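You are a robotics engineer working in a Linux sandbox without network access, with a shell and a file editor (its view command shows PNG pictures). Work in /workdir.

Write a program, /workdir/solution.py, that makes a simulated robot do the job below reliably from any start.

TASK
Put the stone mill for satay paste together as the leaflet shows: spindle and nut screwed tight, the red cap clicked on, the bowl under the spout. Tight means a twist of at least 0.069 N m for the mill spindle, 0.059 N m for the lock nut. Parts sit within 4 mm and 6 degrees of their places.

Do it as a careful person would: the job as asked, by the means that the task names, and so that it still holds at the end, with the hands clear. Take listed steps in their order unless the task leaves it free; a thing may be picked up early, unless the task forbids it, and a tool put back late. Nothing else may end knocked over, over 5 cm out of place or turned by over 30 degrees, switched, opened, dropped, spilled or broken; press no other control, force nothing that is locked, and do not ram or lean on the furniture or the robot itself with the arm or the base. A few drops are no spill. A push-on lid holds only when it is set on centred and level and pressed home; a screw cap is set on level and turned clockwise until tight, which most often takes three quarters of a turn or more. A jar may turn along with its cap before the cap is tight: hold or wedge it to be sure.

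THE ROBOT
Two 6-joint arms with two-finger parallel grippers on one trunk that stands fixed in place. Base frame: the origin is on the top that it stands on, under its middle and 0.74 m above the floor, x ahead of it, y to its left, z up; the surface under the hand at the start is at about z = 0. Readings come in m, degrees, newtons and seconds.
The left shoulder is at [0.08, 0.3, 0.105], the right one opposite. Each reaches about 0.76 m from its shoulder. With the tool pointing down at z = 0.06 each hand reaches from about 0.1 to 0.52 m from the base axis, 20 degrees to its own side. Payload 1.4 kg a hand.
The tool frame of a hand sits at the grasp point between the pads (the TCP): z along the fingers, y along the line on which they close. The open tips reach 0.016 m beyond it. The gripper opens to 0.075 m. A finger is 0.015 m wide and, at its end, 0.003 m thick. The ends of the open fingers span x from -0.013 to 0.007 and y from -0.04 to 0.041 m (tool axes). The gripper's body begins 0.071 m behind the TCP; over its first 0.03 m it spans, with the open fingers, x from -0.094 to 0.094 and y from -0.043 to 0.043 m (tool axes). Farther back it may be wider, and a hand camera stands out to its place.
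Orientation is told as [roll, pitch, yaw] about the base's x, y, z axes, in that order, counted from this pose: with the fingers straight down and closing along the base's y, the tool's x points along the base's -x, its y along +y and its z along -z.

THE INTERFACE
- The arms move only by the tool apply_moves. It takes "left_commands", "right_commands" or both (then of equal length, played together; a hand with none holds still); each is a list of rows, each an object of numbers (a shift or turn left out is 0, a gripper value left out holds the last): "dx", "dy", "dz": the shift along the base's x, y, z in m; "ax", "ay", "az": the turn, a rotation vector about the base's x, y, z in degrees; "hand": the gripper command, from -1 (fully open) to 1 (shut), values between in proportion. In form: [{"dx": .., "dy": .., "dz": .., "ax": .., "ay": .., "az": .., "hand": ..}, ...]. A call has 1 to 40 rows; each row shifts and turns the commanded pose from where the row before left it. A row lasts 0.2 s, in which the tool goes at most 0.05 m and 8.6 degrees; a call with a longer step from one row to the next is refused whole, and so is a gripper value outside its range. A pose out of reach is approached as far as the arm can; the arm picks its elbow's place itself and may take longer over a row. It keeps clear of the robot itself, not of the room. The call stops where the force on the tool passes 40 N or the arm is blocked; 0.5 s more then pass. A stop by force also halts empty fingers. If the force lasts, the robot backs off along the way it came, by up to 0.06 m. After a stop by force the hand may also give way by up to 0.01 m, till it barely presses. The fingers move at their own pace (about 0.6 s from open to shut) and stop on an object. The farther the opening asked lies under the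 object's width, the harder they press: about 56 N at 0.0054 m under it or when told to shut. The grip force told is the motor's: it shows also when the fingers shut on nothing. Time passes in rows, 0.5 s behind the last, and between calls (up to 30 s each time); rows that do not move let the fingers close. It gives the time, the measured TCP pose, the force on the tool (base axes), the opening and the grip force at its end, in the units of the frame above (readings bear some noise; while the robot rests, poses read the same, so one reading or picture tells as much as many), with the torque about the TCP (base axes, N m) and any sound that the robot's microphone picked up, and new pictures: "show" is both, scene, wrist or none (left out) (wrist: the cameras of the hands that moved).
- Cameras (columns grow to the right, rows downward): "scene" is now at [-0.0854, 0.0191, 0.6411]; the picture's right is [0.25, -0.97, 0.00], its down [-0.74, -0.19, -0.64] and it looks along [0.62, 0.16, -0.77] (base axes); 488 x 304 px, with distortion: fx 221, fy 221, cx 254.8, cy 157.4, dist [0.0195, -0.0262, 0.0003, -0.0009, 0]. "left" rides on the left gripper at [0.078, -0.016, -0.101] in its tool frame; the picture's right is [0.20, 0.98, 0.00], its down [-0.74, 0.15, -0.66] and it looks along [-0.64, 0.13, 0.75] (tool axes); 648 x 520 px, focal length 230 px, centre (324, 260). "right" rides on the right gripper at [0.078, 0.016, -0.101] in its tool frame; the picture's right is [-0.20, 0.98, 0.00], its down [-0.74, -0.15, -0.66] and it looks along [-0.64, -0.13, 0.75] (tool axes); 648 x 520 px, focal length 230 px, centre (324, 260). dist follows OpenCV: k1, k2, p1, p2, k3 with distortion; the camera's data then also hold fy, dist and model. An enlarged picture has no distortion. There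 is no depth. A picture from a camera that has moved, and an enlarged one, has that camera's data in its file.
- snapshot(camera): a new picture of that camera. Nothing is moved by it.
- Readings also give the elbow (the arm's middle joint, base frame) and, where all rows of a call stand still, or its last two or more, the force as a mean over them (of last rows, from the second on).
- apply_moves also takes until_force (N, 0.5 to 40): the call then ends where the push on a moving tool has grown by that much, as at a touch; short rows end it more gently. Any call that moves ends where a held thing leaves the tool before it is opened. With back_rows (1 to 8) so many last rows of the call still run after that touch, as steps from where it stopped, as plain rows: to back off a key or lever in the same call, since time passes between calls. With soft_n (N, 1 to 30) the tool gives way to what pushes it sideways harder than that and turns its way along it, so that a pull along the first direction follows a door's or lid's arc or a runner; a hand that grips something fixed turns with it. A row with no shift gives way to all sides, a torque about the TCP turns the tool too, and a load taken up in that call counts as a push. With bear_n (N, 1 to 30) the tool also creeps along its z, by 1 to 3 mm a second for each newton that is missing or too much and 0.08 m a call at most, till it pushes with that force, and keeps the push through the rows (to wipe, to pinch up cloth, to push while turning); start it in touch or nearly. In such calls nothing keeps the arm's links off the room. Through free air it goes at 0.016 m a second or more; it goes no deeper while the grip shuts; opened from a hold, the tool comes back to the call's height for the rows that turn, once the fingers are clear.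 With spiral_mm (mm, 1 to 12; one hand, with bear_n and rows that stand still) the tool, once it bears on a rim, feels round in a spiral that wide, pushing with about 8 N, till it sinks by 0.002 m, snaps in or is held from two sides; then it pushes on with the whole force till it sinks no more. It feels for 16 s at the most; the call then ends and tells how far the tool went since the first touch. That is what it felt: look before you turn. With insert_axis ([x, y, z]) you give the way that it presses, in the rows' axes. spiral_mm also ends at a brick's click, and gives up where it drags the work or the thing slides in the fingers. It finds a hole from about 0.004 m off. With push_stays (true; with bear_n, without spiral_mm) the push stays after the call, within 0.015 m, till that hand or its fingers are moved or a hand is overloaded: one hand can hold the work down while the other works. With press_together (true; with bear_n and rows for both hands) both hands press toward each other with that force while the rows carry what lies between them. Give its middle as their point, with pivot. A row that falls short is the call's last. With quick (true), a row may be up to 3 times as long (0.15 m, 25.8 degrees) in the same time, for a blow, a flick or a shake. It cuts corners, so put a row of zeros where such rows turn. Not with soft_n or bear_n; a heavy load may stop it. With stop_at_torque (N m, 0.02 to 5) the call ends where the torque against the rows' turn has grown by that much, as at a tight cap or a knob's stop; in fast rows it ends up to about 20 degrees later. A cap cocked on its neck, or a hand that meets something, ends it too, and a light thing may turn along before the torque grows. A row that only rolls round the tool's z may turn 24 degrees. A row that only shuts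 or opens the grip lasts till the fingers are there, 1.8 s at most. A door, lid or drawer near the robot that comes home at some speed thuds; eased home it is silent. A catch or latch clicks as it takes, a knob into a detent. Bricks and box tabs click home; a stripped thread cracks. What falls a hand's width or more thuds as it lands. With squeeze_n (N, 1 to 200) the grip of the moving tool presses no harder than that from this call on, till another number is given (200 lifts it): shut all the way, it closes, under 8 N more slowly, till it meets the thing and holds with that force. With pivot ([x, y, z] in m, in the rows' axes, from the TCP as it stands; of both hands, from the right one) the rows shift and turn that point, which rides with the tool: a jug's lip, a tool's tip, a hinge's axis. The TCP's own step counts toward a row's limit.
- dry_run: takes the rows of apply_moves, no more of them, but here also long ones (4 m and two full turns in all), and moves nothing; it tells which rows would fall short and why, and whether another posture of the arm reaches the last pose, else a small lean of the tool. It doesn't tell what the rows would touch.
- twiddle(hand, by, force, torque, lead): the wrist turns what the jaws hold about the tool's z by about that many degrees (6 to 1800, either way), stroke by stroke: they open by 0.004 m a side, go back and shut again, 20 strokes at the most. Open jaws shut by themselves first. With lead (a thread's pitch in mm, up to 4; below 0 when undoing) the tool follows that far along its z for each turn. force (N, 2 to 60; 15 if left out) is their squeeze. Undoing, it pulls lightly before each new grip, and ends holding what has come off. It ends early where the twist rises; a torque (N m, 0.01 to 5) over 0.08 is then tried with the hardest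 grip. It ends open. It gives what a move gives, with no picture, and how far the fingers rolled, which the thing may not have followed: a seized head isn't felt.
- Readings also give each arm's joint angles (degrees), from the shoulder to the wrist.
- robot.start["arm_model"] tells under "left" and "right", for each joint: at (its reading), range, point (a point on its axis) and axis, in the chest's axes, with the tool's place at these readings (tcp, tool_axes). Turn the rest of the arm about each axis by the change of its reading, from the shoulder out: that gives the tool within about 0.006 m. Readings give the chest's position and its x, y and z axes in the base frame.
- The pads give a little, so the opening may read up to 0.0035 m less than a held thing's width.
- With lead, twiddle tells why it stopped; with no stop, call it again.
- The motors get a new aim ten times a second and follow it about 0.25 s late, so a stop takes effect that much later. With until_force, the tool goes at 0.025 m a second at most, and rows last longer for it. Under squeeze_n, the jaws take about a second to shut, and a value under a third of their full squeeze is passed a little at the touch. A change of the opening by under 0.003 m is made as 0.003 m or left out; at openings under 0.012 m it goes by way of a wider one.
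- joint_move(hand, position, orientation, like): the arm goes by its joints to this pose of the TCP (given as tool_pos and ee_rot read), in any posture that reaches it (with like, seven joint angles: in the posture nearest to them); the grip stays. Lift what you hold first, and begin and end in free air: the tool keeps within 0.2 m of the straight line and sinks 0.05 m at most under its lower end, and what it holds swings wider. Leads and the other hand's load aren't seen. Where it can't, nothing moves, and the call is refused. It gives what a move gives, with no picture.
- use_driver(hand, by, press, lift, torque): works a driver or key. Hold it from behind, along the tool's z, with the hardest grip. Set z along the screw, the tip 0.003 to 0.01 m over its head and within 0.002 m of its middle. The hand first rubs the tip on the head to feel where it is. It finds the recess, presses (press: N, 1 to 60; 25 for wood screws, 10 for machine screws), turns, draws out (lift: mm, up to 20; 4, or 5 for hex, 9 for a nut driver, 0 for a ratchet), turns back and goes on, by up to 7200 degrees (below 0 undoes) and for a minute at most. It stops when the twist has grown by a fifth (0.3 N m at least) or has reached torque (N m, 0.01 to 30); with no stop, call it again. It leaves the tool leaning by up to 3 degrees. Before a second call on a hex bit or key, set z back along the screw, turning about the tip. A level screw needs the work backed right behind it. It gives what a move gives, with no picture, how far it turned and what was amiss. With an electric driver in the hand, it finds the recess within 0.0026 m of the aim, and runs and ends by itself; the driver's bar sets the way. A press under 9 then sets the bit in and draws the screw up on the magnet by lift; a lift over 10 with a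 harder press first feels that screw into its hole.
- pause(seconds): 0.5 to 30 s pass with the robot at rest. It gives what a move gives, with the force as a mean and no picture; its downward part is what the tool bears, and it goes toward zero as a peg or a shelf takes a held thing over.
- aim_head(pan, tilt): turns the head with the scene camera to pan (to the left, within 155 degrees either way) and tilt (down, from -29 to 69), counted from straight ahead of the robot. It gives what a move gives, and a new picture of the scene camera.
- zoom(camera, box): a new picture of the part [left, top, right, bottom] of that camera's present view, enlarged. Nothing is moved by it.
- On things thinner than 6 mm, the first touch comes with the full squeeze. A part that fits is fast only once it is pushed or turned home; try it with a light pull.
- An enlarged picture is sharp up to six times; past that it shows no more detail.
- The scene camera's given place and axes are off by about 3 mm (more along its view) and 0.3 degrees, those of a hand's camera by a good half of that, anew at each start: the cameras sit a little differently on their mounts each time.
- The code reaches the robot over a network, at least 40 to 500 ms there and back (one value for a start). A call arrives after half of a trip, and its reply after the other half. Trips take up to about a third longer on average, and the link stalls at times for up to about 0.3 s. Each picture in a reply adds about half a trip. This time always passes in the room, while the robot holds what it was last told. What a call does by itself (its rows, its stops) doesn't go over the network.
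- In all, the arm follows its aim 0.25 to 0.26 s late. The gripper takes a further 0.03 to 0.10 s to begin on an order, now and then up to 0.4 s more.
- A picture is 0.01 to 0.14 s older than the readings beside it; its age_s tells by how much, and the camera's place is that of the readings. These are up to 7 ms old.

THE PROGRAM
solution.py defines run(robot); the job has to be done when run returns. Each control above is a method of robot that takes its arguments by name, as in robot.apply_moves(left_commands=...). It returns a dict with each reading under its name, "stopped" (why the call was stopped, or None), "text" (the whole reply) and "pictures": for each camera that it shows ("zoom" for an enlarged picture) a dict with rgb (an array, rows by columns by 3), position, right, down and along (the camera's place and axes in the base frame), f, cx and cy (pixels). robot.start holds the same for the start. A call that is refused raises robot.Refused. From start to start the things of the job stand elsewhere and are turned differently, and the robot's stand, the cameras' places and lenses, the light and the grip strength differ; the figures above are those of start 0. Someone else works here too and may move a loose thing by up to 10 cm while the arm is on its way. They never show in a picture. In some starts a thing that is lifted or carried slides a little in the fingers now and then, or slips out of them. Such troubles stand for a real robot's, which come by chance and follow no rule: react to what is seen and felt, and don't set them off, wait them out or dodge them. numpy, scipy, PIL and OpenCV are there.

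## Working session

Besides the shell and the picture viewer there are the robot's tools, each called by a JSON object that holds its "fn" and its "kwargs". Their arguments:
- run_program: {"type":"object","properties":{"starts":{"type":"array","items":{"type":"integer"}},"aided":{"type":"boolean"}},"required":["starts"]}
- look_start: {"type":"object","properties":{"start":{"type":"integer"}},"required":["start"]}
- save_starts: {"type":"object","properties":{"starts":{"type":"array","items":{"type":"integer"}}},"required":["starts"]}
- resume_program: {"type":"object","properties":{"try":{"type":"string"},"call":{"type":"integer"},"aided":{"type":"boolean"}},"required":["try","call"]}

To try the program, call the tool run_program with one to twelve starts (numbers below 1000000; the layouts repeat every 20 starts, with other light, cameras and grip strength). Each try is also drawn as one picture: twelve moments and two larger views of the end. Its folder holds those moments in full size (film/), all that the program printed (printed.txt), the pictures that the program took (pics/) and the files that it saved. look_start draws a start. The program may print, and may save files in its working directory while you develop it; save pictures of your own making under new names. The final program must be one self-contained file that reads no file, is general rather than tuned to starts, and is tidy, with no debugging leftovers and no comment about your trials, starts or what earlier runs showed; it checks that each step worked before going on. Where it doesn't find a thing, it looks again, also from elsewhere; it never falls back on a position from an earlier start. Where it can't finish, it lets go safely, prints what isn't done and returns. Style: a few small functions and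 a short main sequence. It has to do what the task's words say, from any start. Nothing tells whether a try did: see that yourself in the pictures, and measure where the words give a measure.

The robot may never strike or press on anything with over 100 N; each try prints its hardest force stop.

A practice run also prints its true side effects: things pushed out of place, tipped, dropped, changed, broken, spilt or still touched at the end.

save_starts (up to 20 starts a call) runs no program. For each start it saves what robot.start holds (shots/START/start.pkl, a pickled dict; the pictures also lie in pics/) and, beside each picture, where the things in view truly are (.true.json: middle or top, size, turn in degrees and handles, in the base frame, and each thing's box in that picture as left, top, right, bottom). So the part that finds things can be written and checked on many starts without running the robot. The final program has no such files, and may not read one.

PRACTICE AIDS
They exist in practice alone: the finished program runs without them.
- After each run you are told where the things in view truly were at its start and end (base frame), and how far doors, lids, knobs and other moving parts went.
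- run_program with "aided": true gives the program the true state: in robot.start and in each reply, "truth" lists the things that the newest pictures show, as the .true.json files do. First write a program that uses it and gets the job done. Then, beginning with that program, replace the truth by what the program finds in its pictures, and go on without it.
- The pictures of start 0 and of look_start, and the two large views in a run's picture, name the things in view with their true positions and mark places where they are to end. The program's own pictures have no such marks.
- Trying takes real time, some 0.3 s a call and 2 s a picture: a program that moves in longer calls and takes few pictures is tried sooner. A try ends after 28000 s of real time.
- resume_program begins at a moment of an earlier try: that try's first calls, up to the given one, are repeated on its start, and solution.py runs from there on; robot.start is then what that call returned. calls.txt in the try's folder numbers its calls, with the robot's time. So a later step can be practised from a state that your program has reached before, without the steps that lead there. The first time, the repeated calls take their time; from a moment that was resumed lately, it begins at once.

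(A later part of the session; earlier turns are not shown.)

```bash
cd /workdir; sed -n 471,900p solution.py
```

```text
    "upper stone": join(lathe([(0, 49), (25.8, 49), (25.8, 33), (47, 33), (47, 0), (0, 0)], step=7), hole(6.6, 49), HOLES),
    "crank arm": join(slab(-16, 106, -14, 14, 0, 12, 10), hole(6.5, 12), hole(4.4, 12, 38),
                      lathe([(0, 69), (3, 69), (4, 68), (4, 12)], 90, 3, 24)),
    "drive peg": lathe([(0, 53), (6.9, 53), (7.9, 51.9), (7.9, 40), (3.9, 40), (3.9, 1.9), (2.6, 0), (0, 0)]),
    "white washer": ring(6.5, 12.5, 4, 0.5),
    "lock nut": lathe([(4.2, 7), (4.2, 14), (12.9, 14), (13.5, 13.4), (13.5, 5.6), (12.9, 5), (8.5, 5), (8.5, 0.5), (8, 0),
                       (4.2, 0), (4.2, 7)]),
    "crank grip": lathe([(4.35, 24), (4.35, 48), (9.4, 48), (10.4, 47), (12.1, 26.4), (12.1, 21.6), (10.4, 1), (9.4, 0),
                         (4.35, 0), (4.35, 24)]),
    "red cap": lathe([(0, 14), (6, 13.4), (9, 11.5), (9, 0.4), (8.6, 0), (4, 0), (4, 8), (0, 8)]),
    "feed hopper": lathe([(4, 30), (17.8, 60), (18.8, 52), (8.3, 31.8), (8.3, 12), (5.7, 12), (5.7, 1.8), (4.7, 0), (3.5, 0),
                          (3.5, 20)]),
    "bowl": lathe([(0, 7), (20, 10), (25.5, 32), (28, 32), (25.8, 15.5), (24.3, 11.9), (18.6, 5), (18.6, 0), (0, 0)], step=4)}


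class Part(Body):
    """A part to be fitted, with the point and width to grip it by. Its origin is the middle of its underside, its z its axis."""

    def __init__(self, name, hold, width, seat, squeeze=40, keyed=False, screwed=False):
        super().__init__(name, SHAPES[name])
        self.hold, self.width, self.seat, self.squeeze = np.multiply(hold, MM), width * MM, seat, squeeze
        self.height, self.keyed, self.screwed = self.shape.points[:, 2].max(), keyed, screwed
        self.fast, self.tried = False, []

    def middle(self):
        return put(self.pose(), middle(self.shape))

    def fitted(self):
        return self.parent is self.seat.host


def kit(mill):
    """The parts, in the leaflet's order."""
    spindle = Part("spindle", (0, 0, 40), 12, Seat(mill, (0, 0, -10), 10, 11.5), screwed=True)
    brass = Part("brass ring", (0, 0, 5.2), 26, Seat(spindle, (0, 0, 10), 82, 8))
    stone = Part("upper stone", (0, 0, 42), 51.6, Seat(spindle, (0, 0, 10.5), 81.5, 4), squeeze=200, keyed=True)
    crank = Part("crank arm", (90, 0, 40), 8, Seat(spindle, (0, 0, 59.5), 32.5, 7), squeeze=200, keyed=True)
    peg = Part("drive peg", (0, 0, 46), 16, Seat(stone, (38, 0, 21), 12, 4, gate=Seat(crank, (38, 0, -1), 13, 6, 2)))
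    washer = Part("white washer", (0, 0, 5.2), 25, Seat(spindle, (0, 0, 71.5), 20.5, 2.8))
    nut = Part("lock nut", (0, 0, 9), 27, Seat(spindle, (0, 0, 76), 16, 11.5), squeeze=20, screwed=True)
    grip = Part("crank grip", (0, 0, 24), 24, Seat(crank, (90, 0, 12), 57, 30))
    cap = Part("red cap", (0, 0, 7), 18, Seat(crank, (90, 0, 61), 8, 6))
    hopper = Part("feed hopper", (0, 0, 54), 37, Seat(stone, (-37, 0, 21), 12, 4), squeeze=15)
    bowl = Part("bowl", (0, 0, 27), 56, Seat(mill, (122, 0, -76.3), 24, 2, 0.5, (1, 0, 0), play=2.5))
    return [spindle, brass, stone, crank, peg, washer, nut, grip, cap, hopper, bowl]


DOWN = np.diag([-1.0, 1.0, -1.0])
SHOULDER, UPPER_ARM, FOREARM, WRIST_LINK = np.array([0.02, 0, 0.1049]), 0.264, 0.2523, 0.074
LIMITS = np.array([[-140, -28, 30, -11.8, -83, -118], [140, 165, 160, 164, 83, 118]]) * DEG
# In the tool's frame: where the wrist's axes meet, and the point of the pads that pinches.
WRIST, PINCH = np.array([-44, 0, -166.3]) * MM, np.array([4, 0, 12.3]) * MM
WIDEST = 75 * MM
# Cuts through a finger from its tip up: z, x of its back, y of its inner and outer face. Its front is at x = 7.
FINGER = np.array([(16.2, -3.3, 0, 2.7), (7.8, -11.9, 0, 4.3), (-10.9, -28.8, 0.85, 7.5),
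                   (-52.7, -66.2, 3.45, 25.1), (-58, -66, 4, 25.5)])
CARRIAGE, LIMB = slab(-80, -25, -55, 55, -100, -51), slab(-30, 270, -30, 30, -32, 32, step=30)
# Balls that cover the gripper's body and the left hand's camera: x, y, z, radius.
BALLS = np.array([(x, y, -78, 24) for x in (-70, -42, -14) for y in (-38, 0, 38)]
                 + [(-76, y, -68, 22) for y in (-36, 0, 36)] + [(-44, 0, z, 34) for z in (-115, -145, -175)]
                 + [(86, -17, -110, 21), (55, -12, -135, 14), (20, -6, -150, 14)]) * MM


def fingers(opening, margin=0.0):
    half, front = opening / MM / 2, 7 + margin
    rings = np.array([[(front, half + near, z), (front, half + far, z), (back, half + far, z), (back, half + near, z)]
                      for z, back, near, far in FINGER + margin * np.array([1, -1, 0, 1])])
    rings = np.r_[[0 * rings[0] + rings[0].mean(0)], rings, [0 * rings[-1] + rings[-1].mean(0)]]
    return join(loft(rings, 3), loft(rings[:, ::-1] * (1, -1, 1), 3))


def finger_balls(opening):
    balls = []
    for z in (14.7, 10, 4, -3, -11, -21, -33, -47):
        back, near, far = (np.interp(-z, -FINGER[:, 0], column) for column in FINGER.T[1:])
        radius = (far - near) / 2
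        balls += [(x, side * (opening / MM / 2 + near + radius), z, radius)
                  for x in np.linspace(back + radius, 7 - radius, 4) for side in (1, -1)]
    return np.array(balls) * MM


def aim(heading, lean):
    """The tool's orientation with level jaws, the fingers leaning from straight down toward the heading."""
    return about(2, heading) @ about(1, -np.asarray(lean)) @ DOWN


def joints(T):
    """Joint angles for tool poses over the arm's foot: swing, upper arm, elbow, wrist pitch, wrist yaw, roll."""
    x, y, z = np.moveaxis(put(T, WRIST), -1, 0)
    R = about(2, -np.arctan2(y, x)) @ T[..., :3, :3]
    pitch = np.arctan2(R[..., 0, 2], -R[..., 2, 2])
    R = about(1, pitch) @ R
    out, up = np.hypot(x, y) - SHOULDER[0] - WRIST_LINK * np.sin(pitch), z - SHOULDER[2] + WRIST_LINK * np.cos(pitch)
    elbow = np.arccos(np.clip((UPPER_ARM ** 2 + FOREARM ** 2 - out ** 2 - up ** 2) / (2 * UPPER_ARM * FOREARM), -1, 1))
    lift = np.arctan2(up, out) + np.arctan2(FOREARM * np.sin(elbow), UPPER_ARM - FOREARM * np.cos(elbow))
    return np.stack([np.arctan2(y, x), lift, elbow, pitch - lift - elbow + np.pi, np.arcsin(R[..., 1, 2].clip(-1, 1)),
                     np.arctan2(R[..., 0, 1], -R[..., 0, 0])], -1)


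def links(q):
    """The frames of the six joints, and the tool's pose, over the arm's foot."""
    q = np.moveaxis(q, -1, 0)
    steps = [pose(turn=about(2, q[0])), pose(SHOULDER, about(1, -q[1])), pose((UPPER_ARM, 0, 0), about(1, np.pi - q[2])),
             pose((FOREARM, 0, 0), about(1, -q[3])), pose((0, 0, -WRIST_LINK), about(0, q[4])),
             pose(turn=DOWN @ about(2, q[5])), pose(-WRIST)]
    return list(accumulate(steps, np.matmul))


# ---------------------------------------------------------------- an arm

def rows_through(poses, shift, turn):
    """Command rows that lead through poses, each with at most this shift and turn."""
    rows = []
    for A, B in zip(poses, poses[1:]):
        step = (gap(A, B).reshape(2, 3) @ A[:3, :3].T) / [[1], [DEG]]
        count = int(max(np.linalg.norm(step, axis=1) / (shift, turn))) + 1
        rows += [dict(zip(("dx", "dy", "dz", "ax", "ay", "az"), (step.ravel() / count).tolist()))] * count
    return rows


class Arm(Body):
    """One arm with its hand and camera. Its own unknowns are the offsets of its joints."""

    def __init__(self, shop, name):
        super().__init__(name)
        self.shop, self.offsets, self.q = shop, np.zeros(6), None
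        self.held, self.source, self.heard, self.pinching = None, None, "", False
        start, belief = shop.robot.start, shop.belief
        self.foot = pose((*start["arm_model"][name]["point"][0][:2], 0))
        self.side = np.sign(self.foot[1, 3])
        self.rest = pose((0.40, self.side * 0.33, 0.40), aim(self.side * 5 * DEG, 75 * DEG))
        belief.fix(self, belief.fix(Body(), None, self.foot, (5, 5, 3, 0.2, 0.2, 0.4)), self.foot, [2] * 6)
        self.hand = belief.fix(Body("fingers"), self, self.pose(), (1.5, 1.5, 1.5, 0.5, 0.5, 1))
        self.read(start)
        self.tare()
        self.camera = belief.fix(Body(name), self.hand, camera_pose(start["pictures"][name]), (1.8, 1.8, 1.8, 0.2, 0.2, 0.2))

    def screws(self):
        frames = self.parent.pose() @ links(self.q + self.offsets)[:6]
        axes = frames[range(6), :3, (2, 1, 1, 1, 0, 2)]
        return np.c_[np.cross(frames[:, :3, 3], axes), axes].T * (1, -1, -1, -1, 1, 1) * DEG / UNITS

    def nudge(self, step):
        self.offsets += step * DEG / UNITS
        self.local = links(self.q + self.offsets)[-1]

    def read(self, reply):
        turn = Rotation.from_euler("xyz", reply[self.name + "_ee_rot"], degrees=True).as_matrix()
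        q = joints(inv(self.foot) @ pose(reply[self.name + "_tool_pos"], turn @ DOWN))
        way = 0 if self.q is None else min(1, np.linalg.norm(q - self.q))
        self.q, self.opening = q, reply[self.name + "_opening"]
        self.nudge(np.zeros(6))
        self.shop.belief.loosen(self.hand, np.repeat([1, 0.25], 3) * (0.2 + 1.1 * np.sqrt(way)))
        self.hand.shape = fingers(self.opening)

    def solve(self, T):
        """The joint readings at which the hand is at these poses."""
        return joints(inv(self.parent.pose()) @ T @ inv(self.hand.local)) - self.offsets

    def balls(self, q, opening, load=None):
        """Centres and radii of balls that cover the arm, and what it holds, at these joint readings."""
        frames = [self.parent.pose() @ frame for frame in links(q + self.offsets)]
        hand = np.r_[finger_balls(opening), BALLS * (1, self.side, 1, 1)]
        if load:
            points = put(load.local, load.shape.points[::1 + len(load.shape.points) // 60])
            hand = np.r_[hand, np.c_[points, np.full(len(points), 2 * MM)]]
        forearm = np.linspace((0, 0, 0), (FOREARM, 0, 0), 5)
        centres = np.concatenate([put(frames[-1] @ self.hand.local, hand[:, :3]), put(frames[2], forearm)], -2)
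        return centres, np.r_[hand[:, 3], [0.05] * 5]

    def strain(self, q):
        """A cost for postures near the joints' limits, stretched or with a twisted wrist; infinite beyond the limits."""
        slack = np.minimum(q - LIMITS[0], LIMITS[1] - q) / DEG
        cost = ((1 - slack / 14).clip(0) ** 2 + 8 * (1 - slack / 7).clip(0) ** 2).sum(-1)
        cost += 0.15 * (q[..., 4:] ** 2).sum(-1) + ((q[..., 2] / DEG - 130) / 30).clip(0) ** 2
        return np.where((slack.min(-1) > 1) & (q[..., 0] * self.side < 60 * DEG), cost, np.inf)

    def bend(self, T):
        """The pose that pinches at the same point, leant and turned no more than the arm needs to reach it."""
        lean, turn = np.mgrid[-45:46:5, -30:31:5].reshape(2, -1) * DEG
        poses = pose(put(T, PINCH), about(2, turn) @ T[:3, :3] @ about(1, lean)) @ pose(-PINCH)
        return poses[np.argmin(self.strain(self.solve(poses)).clip(1.2, 99) + 0.3 * np.hypot(lean, 2 * turn))]

    def command(self, rows, **options):
        reply = self.shop.robot.apply_moves(**{self.name + "_commands": rows}, **options)
        self.read(reply)
        self.heard += reply.get("heard") or ""
        return reply

    def follow(self, path, pace=0.03, **options):
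        """Move through a path of joint readings, by at most the pace in each row."""
        poses = links(np.vstack([self.q, path]))[-1]
        rows = rows_through(poses, pace, 8)
        turn = poses[-1, :3, :3] @ poses[0, :3, :3].T
        self.sent = pose(self.sent[:3, 3] + poses[-1, :3, 3] - poses[0, :3, 3], turn @ self.sent[:3, :3])
        for start in range(0, len(rows), 40):
            reply = self.command(rows[start:start + 40], **options)
            if reply["stopped"]:
                self.tare()
                break
        return reply

    def allows(self, T):
        """Whether the robot's own check lets the hand come down to a pose."""
        poses = links(np.vstack([np.linspace(self.q, self.solve(raised(T, 0.04)), 12), self.solve(raised(T, -3 * MM))]))[-1]
        return "short" not in self.shop.robot.dry_run(**{self.name + "_commands": rows_through(poses, 1, 90)})["text"]

    def tare(self):
        """Take the hand to be free of pressure as it stands."""
        self.sent = links(self.q)[-1]

    def pressure(self):
        """How far the command has run ahead of the hand."""
        return (self.sent - links(self.q)[-1])[:3, 3]

    def relax(self):
        here = links(self.q)[-1]
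        self.follow(joints(here @ inv(self.sent) @ here))

    def settle(self, T, within=0.7 * MM, pace=0.012):
        """Go straight to a pose, and correct what the soft joints leave."""
        for gain in (1, 0.8, 0.7, 0.6, 0.6, 0.6, 0.5):
            if self.follow([self.q + gain * (self.solve(T) - self.q)] * 3, pace)["stopped"]:
                raise Trouble("the arm met something")
            miss = gap(self.hand.pose(), T)
            if np.linalg.norm(miss[:3]) < within and np.linalg.norm(miss[3:]) < within * 1.2 * DEG / MM:
                break
        if np.linalg.norm(miss[:3]) > within + 5 * MM:
            raise Trouble("the arm does not get there")

    def travel(self, T):
        """Go to a far pose by the joints, in a bow that keeps clear of everything and carries a load low."""
        goal, share = self.solve(T), np.linspace(0, 1, 21)[1:, None]
        if (np.abs(goal - goal.clip(*LIMITS)) > 2 * DEG).any():
            raise Trouble("the place is out of reach")
        bows = np.r_[[np.zeros(6)], self.shop.random.normal((0, 14, -4, 0, 0, 0), (12, 14, 16, 14, 10, 8), (70, 6)) * DEG]
        paths = self.q + (goal - self.q) * (3 - 2 * share) * share ** 2 + bows[:, None] * np.sin(np.pi * share).clip(0) ** 1.2
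        paths = paths.clip(np.min([LIMITS[0] + 3 * DEG, goal, self.q], 0), np.max([LIMITS[1] - 3 * DEG, goal, self.q], 0))
        gaps = self.shop.clearances(self, *self.balls(paths, self.opening, self.held))
        cost = ((1 - gaps / 0.035).clip(0) ** 3).sum((0, 2)) + 50 * (gaps.min(0) < 0).sum(1) + np.linalg.norm(bows, axis=1)
        cost += 0.3 * self.strain(paths).clip(0, 3).sum(1) + (paths[..., 2] - 140 * DEG).clip(0).sum(1) * 3
        cost += 7 * bool(self.held) * links(paths)[-1][..., 2, 3].mean(1)
        if self.follow(paths[np.argmin(cost)], 0.04)["stopped"]:
            raise Trouble("the arm was stopped on its way")

    def lower(self, T):
        """Go straight down toward a pose, till something bears the hand."""
        self.tare()
        for _ in range(60):
            height = max(0, self.hand.pose()[2, 3] - T[2, 3] - 6 * MM)
            if self.follow(self.solve(raised(T, height)), 3 * MM)["stopped"] or not height or self.pressure()[2] < -12 * MM:
                break

    def open(self, opening):
        self.pinching = False
        self.command([{"hand": float(np.clip(1 - 2 * opening / WIDEST, -1, 1))}])

    def shut(self, squeeze):
        self.tare()
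        self.heard, self.pinching = "", True
        self.command([{"hand": 1.0}], squeeze_n=squeeze)

    def lift_off(self, height):
        """Let go, and lift the fingers straight up."""
        if self.pinching:
            self.relax()
            for opening in self.opening + np.array((-1.5, 1.5, 13.5)) * MM:
                self.open(max(opening, 12.5 * MM))
        self.held = None
        self.follow([self.solve(self.bend(T)) for T in raised(self.hand.pose(), np.linspace(0, height, 6)[1:])], 0.012)


# ---------------------------------------------------------------- the workplace

TABLE = np.mgrid[0.04:0.77:0.02, -0.68:0.69:0.02, 0:1].reshape(3, -1).T
# Blocks, as two corners and a rounding: the table with the robot's trunk and feet, and the walls in the board's frame.
STAND = np.array([(-2, -2, -1, 2, 2, 0, 0), (-0.07, -0.07, 0, 0.07, 0.07, 0.7, 0.07),
                  (-0.01, -0.37, 0, 0.13, -0.23, 0.15, 0.07), (-0.01, 0.23, 0, 0.13, 0.37, 0.15, 0.07)])
WALLS = np.array([(-1, -1, 0, -0.6, 1, 1, 0), (-1, 0.39, 0, 1, 1, 1, 0)])


class Shop:
    """The robot and all that stands around it."""

    def __init__(self, robot):
        self.robot, self.belief, self.random = robot, Belief(), np.random.default_rng(0)
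        self.arms = [Arm(self, name) for name in ("left", "right")]
        self.lenses = robot.start["pictures"]
        self.neck = self.belief.fix(Body(), None, camera_pose(self.lenses["scene"]), np.zeros(6))
        self.head = self.belief.fix(Body("scene"), self.neck, self.neck.pose(), (3, 3, 4, 0.3, 0.3, 0.3))
        self.mill, self.board, self.leaflet = Body("mill", MILL), Body("board", BOARD), Body("leaflet", LEAFLET)
        self.parts = kit(self.mill)
        self.spindle, _, self.stone, self.crank, self.peg, _, self.nut, self.grip, self.cap, self.hopper, self.bowl = self.parts

    def known(self):
        return [thing for thing in (self.mill, self.board, self.leaflet, *self.parts) if thing.placed]

    def due(self, part):
        """Whether all that comes before a part is fitted."""
        return all(map(Part.fitted, self.parts[:self.parts.index(part)]))

    def room(self, points, part=None):
        """How far points lie from all that a part could rest on. The spindle goes into the rack on the board."""
        room = points[..., 2]
        for thing in (self.board, self.mill, *filter(Part.fitted, self.parts)):
            blocks = thing.shape.blocks[:1 if part is self.spindle and thing is self.board else None]
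            room = np.minimum(room, distances(put(inv(thing.pose()), points), blocks).min(0))
        return room

    def in_reach(self, places):
        """Whether places are on the table before the robot, and not behind the leaflet."""
        (x, y, _), (across, behind, _) = (put(inv(thing.pose()), places).T for thing in (self.board, self.leaflet))
        return (places[..., 0] > 0.03) & (np.abs(x) < 0.6) & (y < 0.385) & ((np.abs(across) > 0.21) | (behind < 0.005))

    def ground(self):
        """Spots on all the surfaces within reach."""
        spots = np.concatenate([TABLE + (0, 0, z) for z in np.arange(0.002, 0.2, 0.008)])
        return spots[(self.room(spots) > 0) & (self.room(spots - (0, 0, 0.008)) <= 0) & self.in_reach(spots)]

    def turn_head(self, pan):
        picture = self.robot.aim_head(pan=pan, tilt=55)["pictures"]["scene"]
        self.neck.local = camera_pose(picture)
        return View(picture, self.head)

    def panorama(self):
        """A sharp view of the whole table."""
        size = self.lenses["scene"]["rgb"].shape[1::-1]
        boxes = [size * np.array([(u, v), (u + 0.24, v + 0.24)])
                 for v in (0.23, 0.46, 0.69) for u in (0.035, 0.265, 0.495, 0.725)]
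        tiles = [self.robot.zoom(camera="scene", box=box.ravel().astype(int).tolist())["pictures"]["zoom"] for box in boxes]
        return View(mosaic(self.robot.snapshot(camera="scene")["pictures"]["scene"], tiles), self.head)

    def picture(self, camera, points=None):
        """A new view; with points, enlarged on them."""
        if points is None:
            return View(self.robot.snapshot(camera=camera.name)["pictures"][camera.name], camera)
        lens = self.lenses[camera.name]
        size, local = np.array(lens["rgb"].shape[1::-1]), put(inv(camera.pose()), points)
        pixels = (local[:, :2] / local[:, 2:].clip(0.01) * lens["f"] + (lens["cx"], lens["cy"])).clip(0, size)
        box = (size * np.clip(1.2 * (np.ptp(pixels, axis=0) / size).max(), 0.2 if camera is self.head else 0.33, 0.8)).astype(int)
        corner = ((pixels.min(0) + pixels.max(0) - box) / 2).clip(0, size - box).astype(int)
        return View(self.robot.zoom(camera=camera.name, box=np.r_[corner, corner + box].tolist())["pictures"]["zoom"], camera)

    def screens(self, view, body):
        """The triangles of all that may hide a body."""
        others = [(thing.shape, thing.pose()) for thing in self.known() if thing is not body]
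        others += [(join(CARRIAGE, fingers(arm.opening, 0.5 if view.camera is arm.camera else 3)), arm.hand.pose())
                   for arm in self.arms if arm.hand is not body]
        others += [(LIMB, arm.parent.pose() @ frame) for arm in self.arms for frame in links(arm.q + arm.offsets)[1:3]]
        return [put(T, shape.triangles) for shape, T in others if view.shows(view.pixels(T, shape.points[::9])).any()]

    def measure(self, view, body, least=0.38):
        """Whether a body shows about where it is thought to be; if so, the belief is corrected."""
        return self.belief.measure(view, body, self.screens(view, body), least) >= least

    def clearances(self, arm, centres, radii, ignore=()):
        """How far sets of balls on an arm keep from each block of the surroundings, with the blocks as the first axis."""
        y = -arm.side * 0.3
        other_arm = [(-0.1, y - 0.07, 0, 0.15, y + 0.07, 0.5, 0), (0.1, y - 0.1, 0.27, 0.42, y + 0.1, 0.55, 0)]
        solids = [(np.eye(4), np.r_[STAND, other_arm])]
        if self.board.placed:
            solids.append((self.board.pose(), WALLS))
        solids += [(thing.pose(), thing.shape.blocks) for thing in self.known() if thing is not arm.held and thing not in ignore]
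        gaps = []
        for T, blocks in solids:
            local = put(inv(T), centres).astype("f4")
            near = (distances(local, [np.r_[blocks[:, :3].min(0), blocks[:, 3:6].max(0), 0]])[0] - radii < 0.04)
            apart = np.full((len(blocks), *near.shape), 0.04, "f4")
            apart[:, near] = distances(local[near], blocks) - np.broadcast_to(radii, near.shape)[near]
            gaps.append(apart.min(-1))
        return np.concatenate(gaps)

    def shade(self, centres, radii, points):
        """For sets of balls, the share of the points that they hide from the head."""
        offsets = centres[..., None, :] - points
        along = (offsets * unit(self.head.pose()[:3, 3] - points)).sum(-1).clip(0)
        return ((offsets ** 2).sum(-1) - along ** 2 < (radii[:, None] + 2 * MM) ** 2).any(-2).mean(-1)

    def awkwardness(self, arm, hands, opening, lift, ignore=(), watched=()):
        """A cost for each pose of the hand, the way down to it and the cameras' lines of sight: infinite where it cannot be."""
        rounded = np.round(hands.reshape(-1, 16) * 2000 + 0.123)
        _, distinct, same = np.unique(rounded, axis=0, return_index=True, return_inverse=True)
        poses = hands.reshape(-1, 4, 4)[distinct]
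        q = arm.solve(backed(poses, np.c_[[0, lift]]))
        cost = arm.strain(q).max(0) + np.where(np.abs(poses[:, 2, 1]) < 0.6, 20 * poses[:, 2, 1] ** 2, np.inf)
        free = np.isfinite(cost)
        if free.any():
            centres, radii = arm.balls(q[:, free], opening)
            gaps = self.clearances(arm, centres, radii, ignore).min(1)
            grazing = np.interp(gaps.min(0) / MM, (-2.5, -0.3), (20, 0), np.inf)
            cost[free] += 2 * ((1 - gaps / 0.012).clip(0) ** 2).sum(0) + grazing
            lens = put(raised(poses[free], 0.3 * lift), arm.camera.local[:3, 3])
            sight = np.linspace(lens, put(poses[free], PINCH), 21, axis=1)[:, 2:16]
            cost[free] += 2 * (1 - self.clearances(arm, sight, np.zeros(14), ignore).min(0) / 0.008).clip(0, 1)
            if len(watched):
                cost[free] += 3 * ((self.shade(centres[0], radii, watched) - 0.4) / 0.35).clip(0, 1) ** 2
        return cost[same.ravel()].reshape(hands.shape[:-2])


# ---------------------------------------------------------------- choosing how to hold

SPINS = np.arange(-180, 180, 10) * DEG
LEANS = np.arange(-180, 180, 7.5) * DEG


def grasps(part):
    """Poses of the hand on a part, in its frame."""
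    return pose(part.hold, aim(SPINS[:, None], LEANS).reshape(-1, 3, 3)) @ pose(-PINCH)


def skewed(part, options, angle):
    """Grasps with the jaws askew by an angle: as they close, they turn the part square."""
    turns = Rotation.from_rotvec(np.cross(options[:, :3, 1], (0, 0, angle))).as_matrix()
    return pose(part.hold, turns) @ pose(-part.hold) @ options


def hover(part):
    return max(0.05, part.height - part.hold[2] + 0.025)


def spans(part):
    """How wide the fingers open for a part: as a rule, and in a tight spot."""
    return np.minimum(WIDEST, part.width + np.array((0.022, 0.012)))


def reaching(shop, arm, part, hands, ignore=()):
    """For both spans, the cost of bringing the fingers round a part at these poses."""
    return np.array([shop.awkwardness(arm, hands, span, hover(part), ignore) + extra for span, extra in zip(spans(part), (0, 3))])
```

```bash
cd /workdir; sed -n 901,1320p solution.py
```

```text
def rim(part):
    """Points round the foot of a part."""
    return np.clip(part.width / 2, 9 * MM, 12 * MM) * about(2, SPINS[::3])[:, :, 0]


def burden(shop, arm, part, hands):
    """A cost for poses of the hand in which the heavy stone bends the arm: far out, or with the fingers leaning much."""
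    reach = np.linalg.norm((hands - arm.foot)[..., :3, 3], axis=-1)
    return (part is shop.stone) * (20 * (reach - 0.45).clip(0) + 6 * (0.77 + hands[..., 2, 2]).clip(0))


def placing(shop, arm, part, seat, options, out=0.0):
    """The cost of putting a part in a seat, for each of its spins there and each of these grasps."""
    cost = 0
    for stage in seat.stages:
        hands, lift = raised(stage.pose(SPINS), out)[:, None] @ options, (seat.hover() - stage.pose())[2, 3] - out
        foot = put(raised(stage.pose(), out), rim(part)) if seat is part.seat else ()
        awkward = shop.awkwardness(arm, hands, part.width + 0.012, lift, [part], foot)
        cost = np.maximum(cost, awkward + burden(shop, arm, part, hands))
    return cost + (part.keyed and seat is part.seat) * (np.abs(SPINS) + 0.7 * (SPINS != 0))[:, None]


def blindness(arm, part, options):
    """For each grasp, a cost for how much of the part's foot the hand's camera cannot see."""
    points, camera = put(inv(options), rim(part)).reshape(-1, 3), arm.camera.local
    lost = hidden(points, camera[:3, 3], join(CARRIAGE, fingers(part.width, 2)).triangles)
    lost |= unit(put(inv(camera), points))[:, 2] < 0.72
    return 8 * lost.reshape(len(options), -1).mean(1) ** 3


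def staleness(arm, part, hands):
    """A cost for poses of the hand that are like those in which a part has been gripped in vain."""
    return sum(np.exp(4 * (hands[..., :3, :3] * T[:3, :3]).sum((-1, -2)) - 12) for other, T in part.tried if other is arm)


def choose(choices):
    """Of choices of a cost, an arm and a pose of its hand: the cheapest that the robot allows."""
    for cost, arm, hand in sorted(choices, key=first)[:60]:
        if cost < np.inf and arm.allows(hand):
            return cost, arm, hand
    return np.inf, None, None


def plan(shop, part, start, seat):
    """The cost, arm and pose of the hand for the best way to take a part from a pose to a seat."""
    options, choices = grasps(part), []
    skews = np.array((0, -10, 10, -20, 20) if start[2, 2] < 0.9 and part.height > 1.9 * part.width and not part.keyed else [0])
    hands = start @ np.array([skewed(part, options, skew * DEG) for skew in skews])
    for arm in shop.arms:
        taking = reaching(shop, arm, part, hands).min(0) + staleness(arm, part, hands) + burden(shop, arm, part, hands)
        taking += skews[:, None] ** 2 / 100
        free = np.isfinite(taking.min(0))
        if free.any():
            costs = taking.min(0)[free] + blindness(arm, part, options[free])
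            costs += placing(shop, arm, part, seat, options[free]).min(0)
            choices += zip(costs, repeat(arm), hands[taking.argmin(0)[free], free])
    return choose(choices)


def rests(shop, part):
    """Seats on free spots of the board: upright, and for a turned part also lying in various directions."""
    spots = np.mgrid[-300:301:20, -130:131:20, 9:10].reshape(3, -1).T
    disc = np.mgrid[-1:1:13j, -1:1:13j, 0:1].reshape(3, -1).T
    disc = disc[np.linalg.norm(disc, axis=1) <= 1] * (0.1 if part is shop.crank else 0.045 + part.width / 2) + (0, 0, 3 * MM)
    places = put(shop.board.pose(), spots * MM)
    crowded = (shop.clearances(shop.arms[0], places[:, None] + disc, np.zeros(len(disc)), [part]) < 2 * MM).sum(0)
    seats, radius = [], np.abs(part.shape.points[:, 1]).max() / MM
    for arm in shop.arms:
        spot = spots[np.argmin(crowded + np.linalg.norm(places - (0.3, arm.side * 0.12, 0), axis=1))]
        if part.height < 2.1 * part.width or part.keyed:
            seats.append(Seat(shop.board, spot, 4, 15))
        if part.height > part.width / 2 and not part.keyed:
            turns = about(2, SPINS[::3]) @ about(1, 90 * DEG)
            seats += [Seat(shop.board, spot + (0, 0, radius) - turn @ part.hold / MM, 4, 15, turn=turn) for turn in turns]
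    return seats


def route(shop, part):
    """Where to take a part: to its seat or, where no one grasp serves for both ends, to a rest first."""
    def by_way_of(rest):
        there = plan(shop, part, part.pose(), rest)[0]
        return there + 2 + min(20, plan(shop, part, rest.pose(), part.seat)[0]) if np.isfinite(there) else there

    direct = plan(shop, part, part.pose(), part.seat)[0]
    return min([(direct, part.seat), *[(by_way_of(rest), rest) for rest in rests(shop, part) if direct > 8]], key=first)[1]


def sweep(shop, arm, part, hand):
    """The longest clockwise run of poses round a part's axis, from a pose of the hand on it, that the arm makes with ease."""
    hands = part.pose() @ pose(turn=about(2, np.arange(150, -151, -7.5) * DEG)) @ inv(part.pose()) @ hand
    cost = shop.awkwardness(arm, hands, part.width + 0.012, 0.02, [part])
    easy = cost < cost.min() + 0.6
    runs = np.cumsum(~easy)
    return hands[easy & (runs == np.bincount(runs[easy], minlength=1).argmax())], cost.min()


# ---------------------------------------------------------------- looking

def corners(*bodies):
    return np.concatenate([put(body.pose(), body.shape.points[::7]) for body in bodies])


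def balance(shop, view):
    """Note how the board's wood looks to a camera."""
    T, points = shop.board.pose(), np.mgrid[-0.38:0.38:40j, -0.15:0.15:16j, BOARD_TOP:1:1j].reshape(3, -1).T
    covered = hidden(put(T, points), view.camera.pose()[:3, 3], np.concatenate(shop.screens(view, shop.board)))
    tints = view.tints(T, points[~covered])
    view.camera.wood = np.median(tints, 0) if len(tints) > 20 else shop.head.wood


def off_colour(view, part, tints):
    """A penalty for colours that are not the part's."""
    misses = [(((tints - view.camera.wood - tint) / ((0.3, 0.05, 0.06) + 0.2 * np.abs(tint))) ** 2).sum(-1)
              for tint in np.atleast_2d(TINTS[part.name])]
    return 0.07 * np.log1p(np.min(misses, 0) ** 2 / 2)


def stain(view, part, T, screens):
    """The penalty for the colour that a view shows where a part would be."""
    tints = view.tints(T, skin(part.shape, view.eye(T), [put(inv(T), screen) for screen in screens]))
    return off_colour(view, part, tints.mean(0)) if len(tints) > 5 else 1.0


def calibrate(shop, arm):
    """Learn where the fingers are for the camera, and the joints' offsets, from a few looks at the mill."""
    middle = shop.mill.pose()[:3, 3]
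    toward = np.arctan2(*(middle - arm.foot[:3, 3])[1::-1])
    for turn, lean, back, height in ((0, 40, 0.12, 0.13), (35, 25, 0.08, 0.09), (-35, 30, 0.06, 0.09)):
        heading = toward + turn * DEG
        arm.travel(arm.bend(pose(middle + (-back * np.cos(heading), -back * np.sin(heading), height), aim(heading, lean * DEG))))
        balance(shop, bearings(shop, arm))
        shop.measure(shop.picture(arm.camera, put(arm.hand.pose(), [(0, -0.05, 0.02), (0, 0.05, -0.03)])), arm.hand)
    arm.travel(arm.rest)


def bearings(shop, arm):
    """Pin a hand's camera down by a wide look at the mill and the board."""
    view = shop.picture(arm.camera)
    for body in (shop.mill, shop.board):
        shop.measure(view, body)
    return view


def track(shop, view, body, spread, frame=None):
    """Measure a body; where it does not show, allow that it has moved by the spread, and measure again."""
    if shop.measure(view, body):
        return True
    doubt = shop.belief.doubt.copy()
    shop.belief.loosen(body, spread, frame)
    if not shop.measure(view, body, 0.5):
        shop.belief.doubt = doubt
        return False
    return True


def stir(shop, spin=2, touched=None):
    """Allow that a touch has turned the stone and the crank, or one of them, or has tipped the crank over the stone's edge."""
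    shop.belief.loosen(shop.mill, (0.4, 0.4, 0, 0, 0, 0.2))
    for part in (shop.stone, shop.crank):
        if part.fitted():
            shop.belief.loosen(part, (0.2, 0.2, 0, 0, 0, spin * (touched in (None, part))))
    if shop.crank.fitted():
        edge = shop.crank.pose() @ pose((25.8 * MM, 0, 0))
        shop.belief.loosen(shop.crank, (0, 0, 0, 0.4, 1 if shop.nut.fitted() else 3, 0), edge)


def by_holes(shop, view, T, least):
    """The stone's pose, turned so that its two unlike holes lie where the view shows them."""
    screens = [put(T, shop.stone.shape.triangles), *shop.screens(view, shop.stone)]
    doubt = np.diag((0.4, 0.4, 0.2, 0.1, 0.1, 4) * UNITS) ** 2
    spins = np.arange(-20, 21, 5) if shop.crank.fitted() else np.arange(0, 360, 5)
    fits = [fit(view, HOLES, turned, turned, doubt, screens) for turned in T @ pose(turn=about(2, spins * DEG))]
    weight, best = max((((f.score - 0.3) * f.count, f) for f in fits), key=first)
    return best.pose if weight > least else T


def inspect(shop, camera, part):
    """Look at the stone and the crank on the spindle, and tell whether a part shows where it was put, in its own colours."""
    turning = [other for other in (shop.stone, shop.crank) if other.fitted()]
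    view = shop.picture(camera, corners(part, *turning))
    stir(shop, 2)
    shop.measure(view, shop.mill)
    if turning and not shop.peg.fitted() and shop.measure(view, shop.stone):
        shop.belief.fix(shop.stone, shop.spindle, by_holes(shop, view, shop.stone.pose(), 10), (0.4, 0.4, 0.4, 0.5, 0.5, 3))
    seen = {other: track(shop, view, other, (0, 0, 0, 0, 0, 25)) for other in turning}
    if part in seen or part is shop.mill:
        return seen.get(part)
    if part is shop.peg:
        shop.belief.loosen(part, (0.5, 0.5, 0.5, 1.5, 1.5, 0))
    return shop.measure(view, part, 0.48 + stain(view, part, part.pose(), shop.screens(view, part)))


def watch(shop, arm, part, seat):
    """See how a held part sits in the fingers and over a seat, through the hand's camera and the head's."""
    if not holds(arm, part):
        raise Trouble("it slipped out of the fingers")
    pinch, grasp = arm.hand.pose() @ pose(PINCH), part.local
    shop.belief.loosen(part, (1, 0.1, 1, 0.1, 2, 0.1), pinch)
    shop.belief.loosen(part, (0, 0, 0, 0, 0, 2 * part.keyed), part.pose() @ pose(part.hold))
    points = np.r_[corners(part), put(seat.pose(0, seat.entry), np.r_[np.eye(3), -np.eye(3)] * 0.02)]
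    bearings(shop, arm)
    near, far = shop.picture(arm.camera, points), shop.picture(shop.head, points)
    seen = any(track(shop, near, part, spread, pinch) for spread in ((6, 0, 6, 0, 15, 0), (12, 0, 12, 8, 25, 8)))
    shop.measure(far, shop.mill)
    if seat.host is shop.crank and not (shop.measure(near, shop.crank) | track(shop, far, shop.crank, (0, 0, 0, 0, 2, 15))):
        raise Trouble("the crank is not where it was")
    for view in (far, near) if seat.host not in (shop.crank, shop.board) else ():
        shop.measure(view, seat.host)
    if not shop.measure(far, part) | seen and seat.host is not shop.board:
        raise Trouble("it does not show in the fingers")
    if np.linalg.norm(gap(grasp, part.local)[3:]) > 20 * DEG:
        raise Trouble("it has turned in the fingers")


# ---------------------------------------------------------------- handling

TWIST = 0.12  # N m, well over what the spindle and the nut need to be tight


def holds(arm, part):
    return abs(arm.opening - part.width + 1.5 * MM) < 3.5 * MM


def approach(shop, arm, part, grasp):
    """Bring the open fingers round a part, looking at it on the way."""
    expected = part.pose() @ grasp
    arm.open(spans(part)[reaching(shop, arm, part, expected[None]).argmin()])
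    arm.travel(arm.bend(backed(expected, hover(part))))
    bearings(shop, arm)
    if part.fitted():
        stir(shop, 1)
    for height, must_show in ((0.4 * hover(part), True), (0, True), (0, False)):
        seen = shop.measure(shop.picture(arm.camera, corners(part)), part)
        goal = part.pose() @ grasp
        if must_show and not seen or (np.abs(gap(expected, goal) / UNITS) > 12).any():
            raise Trouble("it does not lie as it did")
        arm.settle(arm.bend(backed(goal, height)) if height else goal, 2 * MM if height else 0.9 * MM)


def grab(arm, part, squeeze):
    arm.shut(squeeze)
    if not holds(arm, part):
        raise Trouble("the fingers missed it")


def draw(arm, part, seat):
    """Draw a held part back out of a seat."""
    arm.settle(pose(seat.outward() * max(0.004, seat.entry - seat.out(part) + 0.008)) @ arm.hand.pose(), 3 * MM)


def unseat(shop, arm, part):
    if shop.due(part) and part.seat.miss(part.pose()) < 10 * MM:
        draw(arm, part, part.seat)


def take(shop, arm, part, grasp):
    """Pick a part up. The fingers centre it and square it between them."""
    approach(shop, arm, part, grasp)
    grab(arm, part, part.squeeze)
    T = inv(arm.hand.pose()) @ part.pose()
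    up = unit(T[:3, 2] * (1, 0, 1))
    side = unit(np.cross(up, T[:3, 0]))
    T = pose(put(T, part.hold) * (1, 0, 1), np.c_[np.cross(side, up), side, up]) @ pose(-part.hold)
    shop.belief.fix(part, arm.hand, arm.hand.pose() @ T, (0.7, 0.25, 0.7, 0.4, 1.5, 0.4), arm.hand.pose() @ pose(PINCH))
    arm.held, arm.source = part, arm.hand.pose()
    unseat(shop, arm, part)
    arm.settle(raised(arm.hand.pose(), hover(part)), 8 * MM)


def put_back(shop, arm, part):
    """Return a held part to where it was taken from, by feel."""
    arm.relax()
    unseat(shop, arm, part)
    arm.follow(arm.solve(arm.bend(raised(arm.hand.pose(), 0.03))), 0.012)
    arm.travel(arm.bend(raised(arm.source, hover(part) + 0.03)))
    arm.follow(arm.solve(raised(arm.source, hover(part))), 0.012)
    arm.lower(arm.source)


def best_spin(shop, arm, part, seat):
    cost = placing(shop, arm, part, seat, inv(part.local)[None], 4 * MM)[:, 0]
    if not np.isfinite(cost.min()):
        raise Trouble("it lies badly in the fingers")
    return SPINS[cost.argmin()]


def feed(arm, part, seat, spin, aside):
    """Feed a held part into a seat, till it stalls with the command some way ahead or is down to the stop."""
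    out, push = seat.out(part), 0
    for _ in range(50):
        step = 3 * MM if out > seat.entry - 19 * MM or push > 8 * MM else np.clip(0.6 * out, 4 * MM, 12 * MM)
        goal = seat.pose(spin, max(out - step, seat.stop - 1.5 * MM))
        if arm.follow(arm.solve(pose(aside) @ goal @ inv(part.local)), 3 * MM)["stopped"]:
            break
        before, out, push = out, seat.out(part), -arm.pressure() @ seat.outward()
        if out < seat.stop or push > (12 if before - out < 1 * MM else 22) * MM:
            break


def caught(shop, arm, part):
    """Give a held part a first stroke on its thread, and tell by a light pull whether the thread has taken it."""
    path = arm.solve(sweep(shop, arm, part, arm.hand.pose())[0])
    arm.follow(path[np.abs(path - arm.q).sum(1).argmin()::-1])
    arm.follow(path, stop_at_torque=TWIST)
    arm.relax()
    before = part.seat.out(part)
    arm.follow(arm.solve(raised(arm.hand.pose(), 16 * MM)), 5 * MM)
    return part.seat.out(part) < before + 7 * MM


def insert(shop, arm, part, seat, spin):
    """Line a held part up over a seat and feed it in. Where it sticks, draw it back and try again a little aside."""
    def over(height):
        return pose(aside + (0, 0, height)) @ seat.pose(spin, seat.entry) @ inv(part.local)

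    for attempt in range(8):
        aside = about(2, 2.4 * attempt)[:, 0] * 0.8 * MM * np.sqrt(max(0, attempt - 1))
        watch(shop, arm, part, seat)
        arm.settle(over(0.012), 1 * MM)
        for height in (0.007, 0.002):
            watch(shop, arm, part, seat)
            for rest in (0.0025, 0):
                arm.follow(arm.solve(over(height + rest)))
        if seat.out(part) > seat.entry + 0.011:
            raise Trouble("it is caught on the way in")
        arm.tare()
        feed(arm, part, seat, spin, aside)
        stir(shop, 3 * (seat.host is shop.crank), seat.host)
        watch(shop, arm, part, seat)
        threaded = part.screwed and seat is part.seat
        if "snap" in arm.heard or seat.out(part) < seat.home and (not threaded or caught(shop, arm, part)):
            return
        arm.relax()
        draw(arm, part, seat)
        stir(shop, 3, seat.host)
        spin = seat.spin(part) if part.screwed else spin
    raise Trouble("it does not go in")


def withdraw(shop, arm, part):
    """Let go of a part, and see that it has stayed where it was put."""
    arm.lift_off(hover(part))
    stir(shop, 2)
    bearings(shop, arm)
    seen = inspect(shop, arm.camera, part)
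    arm.travel(arm.rest)
    if not inspect(shop, shop.head, part) | seen:
        raise Trouble("it is not where it was left")


def click(arm, cap):
    """Press the held cap down on its pin, and tell whether it has snapped on."""
    seat = cap.seat
    while "snap" not in arm.heard and -arm.pressure()[2] < 0.09 and np.linalg.norm((cap.pose() - seat.pose())[:3, 3]) < 9 * MM:
        reply = arm.follow([arm.solve(seat.pose(seat.spin(cap), seat.out(cap) - 6 * MM) @ inv(cap.local))] * 3, 3 * MM)
        if reply["stopped"]:
            break
    return "snap" in arm.heard


def set_down(shop, arm, part, seat):
    """Carry a held part to a seat, and leave it there."""
    spin = best_spin(shop, arm, part, seat)
    arm.travel(seat.hover(spin) @ inv(part.local))
    for stage in seat.stages:
        insert(shop, arm, part, stage, spin)
    if seat is shop.cap.seat:
        part.fast = click(arm, part)
    out = seat.out(part) if part.screwed else 0
    shop.belief.fix(part, seat.host, seat.pose(seat.spin(part), out), (seat.play, seat.play, 2, 1.5, 1.5, 2 * part.keyed))
    withdraw(shop, arm, part)


def carry(shop, part):
    """Take a part to its seat."""
    for _ in range(3):
        seat = route(shop, part)
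        _, arm, hand = plan(shop, part, part.pose(), seat)
        if not arm:
            raise Trouble("there is no way to hold it")
        part.tried.append((arm, hand))
        take(shop, arm, part, inv(part.pose()) @ hand)
        set_down(shop, arm, part, seat)
        if seat is part.seat:
            return
    raise Trouble("there is no way to get it to its seat")


def tighten(shop, part):
    """Turn a part down its thread, stroke by stroke, till the twist has stopped two strokes running."""
    pinch, choices = put(part.pose(), part.hold), []
    for arm in shop.arms:
        heading = np.arctan2(*(pinch - arm.foot[:3, 3])[1::-1])
        for lean in range(25, 75, 5):
            choices.append((*sweep(shop, arm, part, pose(pinch, aim(heading, lean * DEG)) @ pose(-PINCH)), arm))
    hands, _, arm = max(choices, key=lambda choice: len(choice[0]) - 6 * choice[1])
    stroke, stops = inv(part.pose()) @ hands, 0
    approach(shop, arm, part, stroke[0])
    for count in range(1, 60):
        grab(arm, part, part.squeeze)
        reply = arm.follow(arm.solve(part.pose() @ stroke[1:]), stop_at_torque=TWIST)
        stops = stops + 1 if "torque" in str(reply["stopped"]) else 0
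        if stops == 2:
            break
        arm.relax()
        arm.open(part.width + 0.012)
        part.nudge(np.eye(6)[2] * (stops == 0) * -PITCH * len(stroke) / 48)
        path = arm.solve(part.pose() @ stroke)
        arm.follow(path[np.abs(path - arm.q).sum(1).argmin()::-1])
        if count % 5 == 0:
            shop.belief.loosen(part, (0, 0, 1, 0, 0, 0))
            bearings(shop, arm)
            shop.measure(shop.picture(arm.camera, corners(part)), part)
        arm.settle(part.pose() @ stroke[0], 1.5 * MM)
    shop.belief.loosen(part, (0, 0, 1, 0, 0, 0))
    withdraw(shop, arm, part)
    if stops < 2 or abs(part.seat.out(part)) > 2.5 * MM:
        raise Trouble("it is not tight")
    shop.belief.fix(part, part.seat.host, part.seat.pose(), (0.15, 0.15, 0.2, 0.15, 0.15, 0))
    part.fast = True
```

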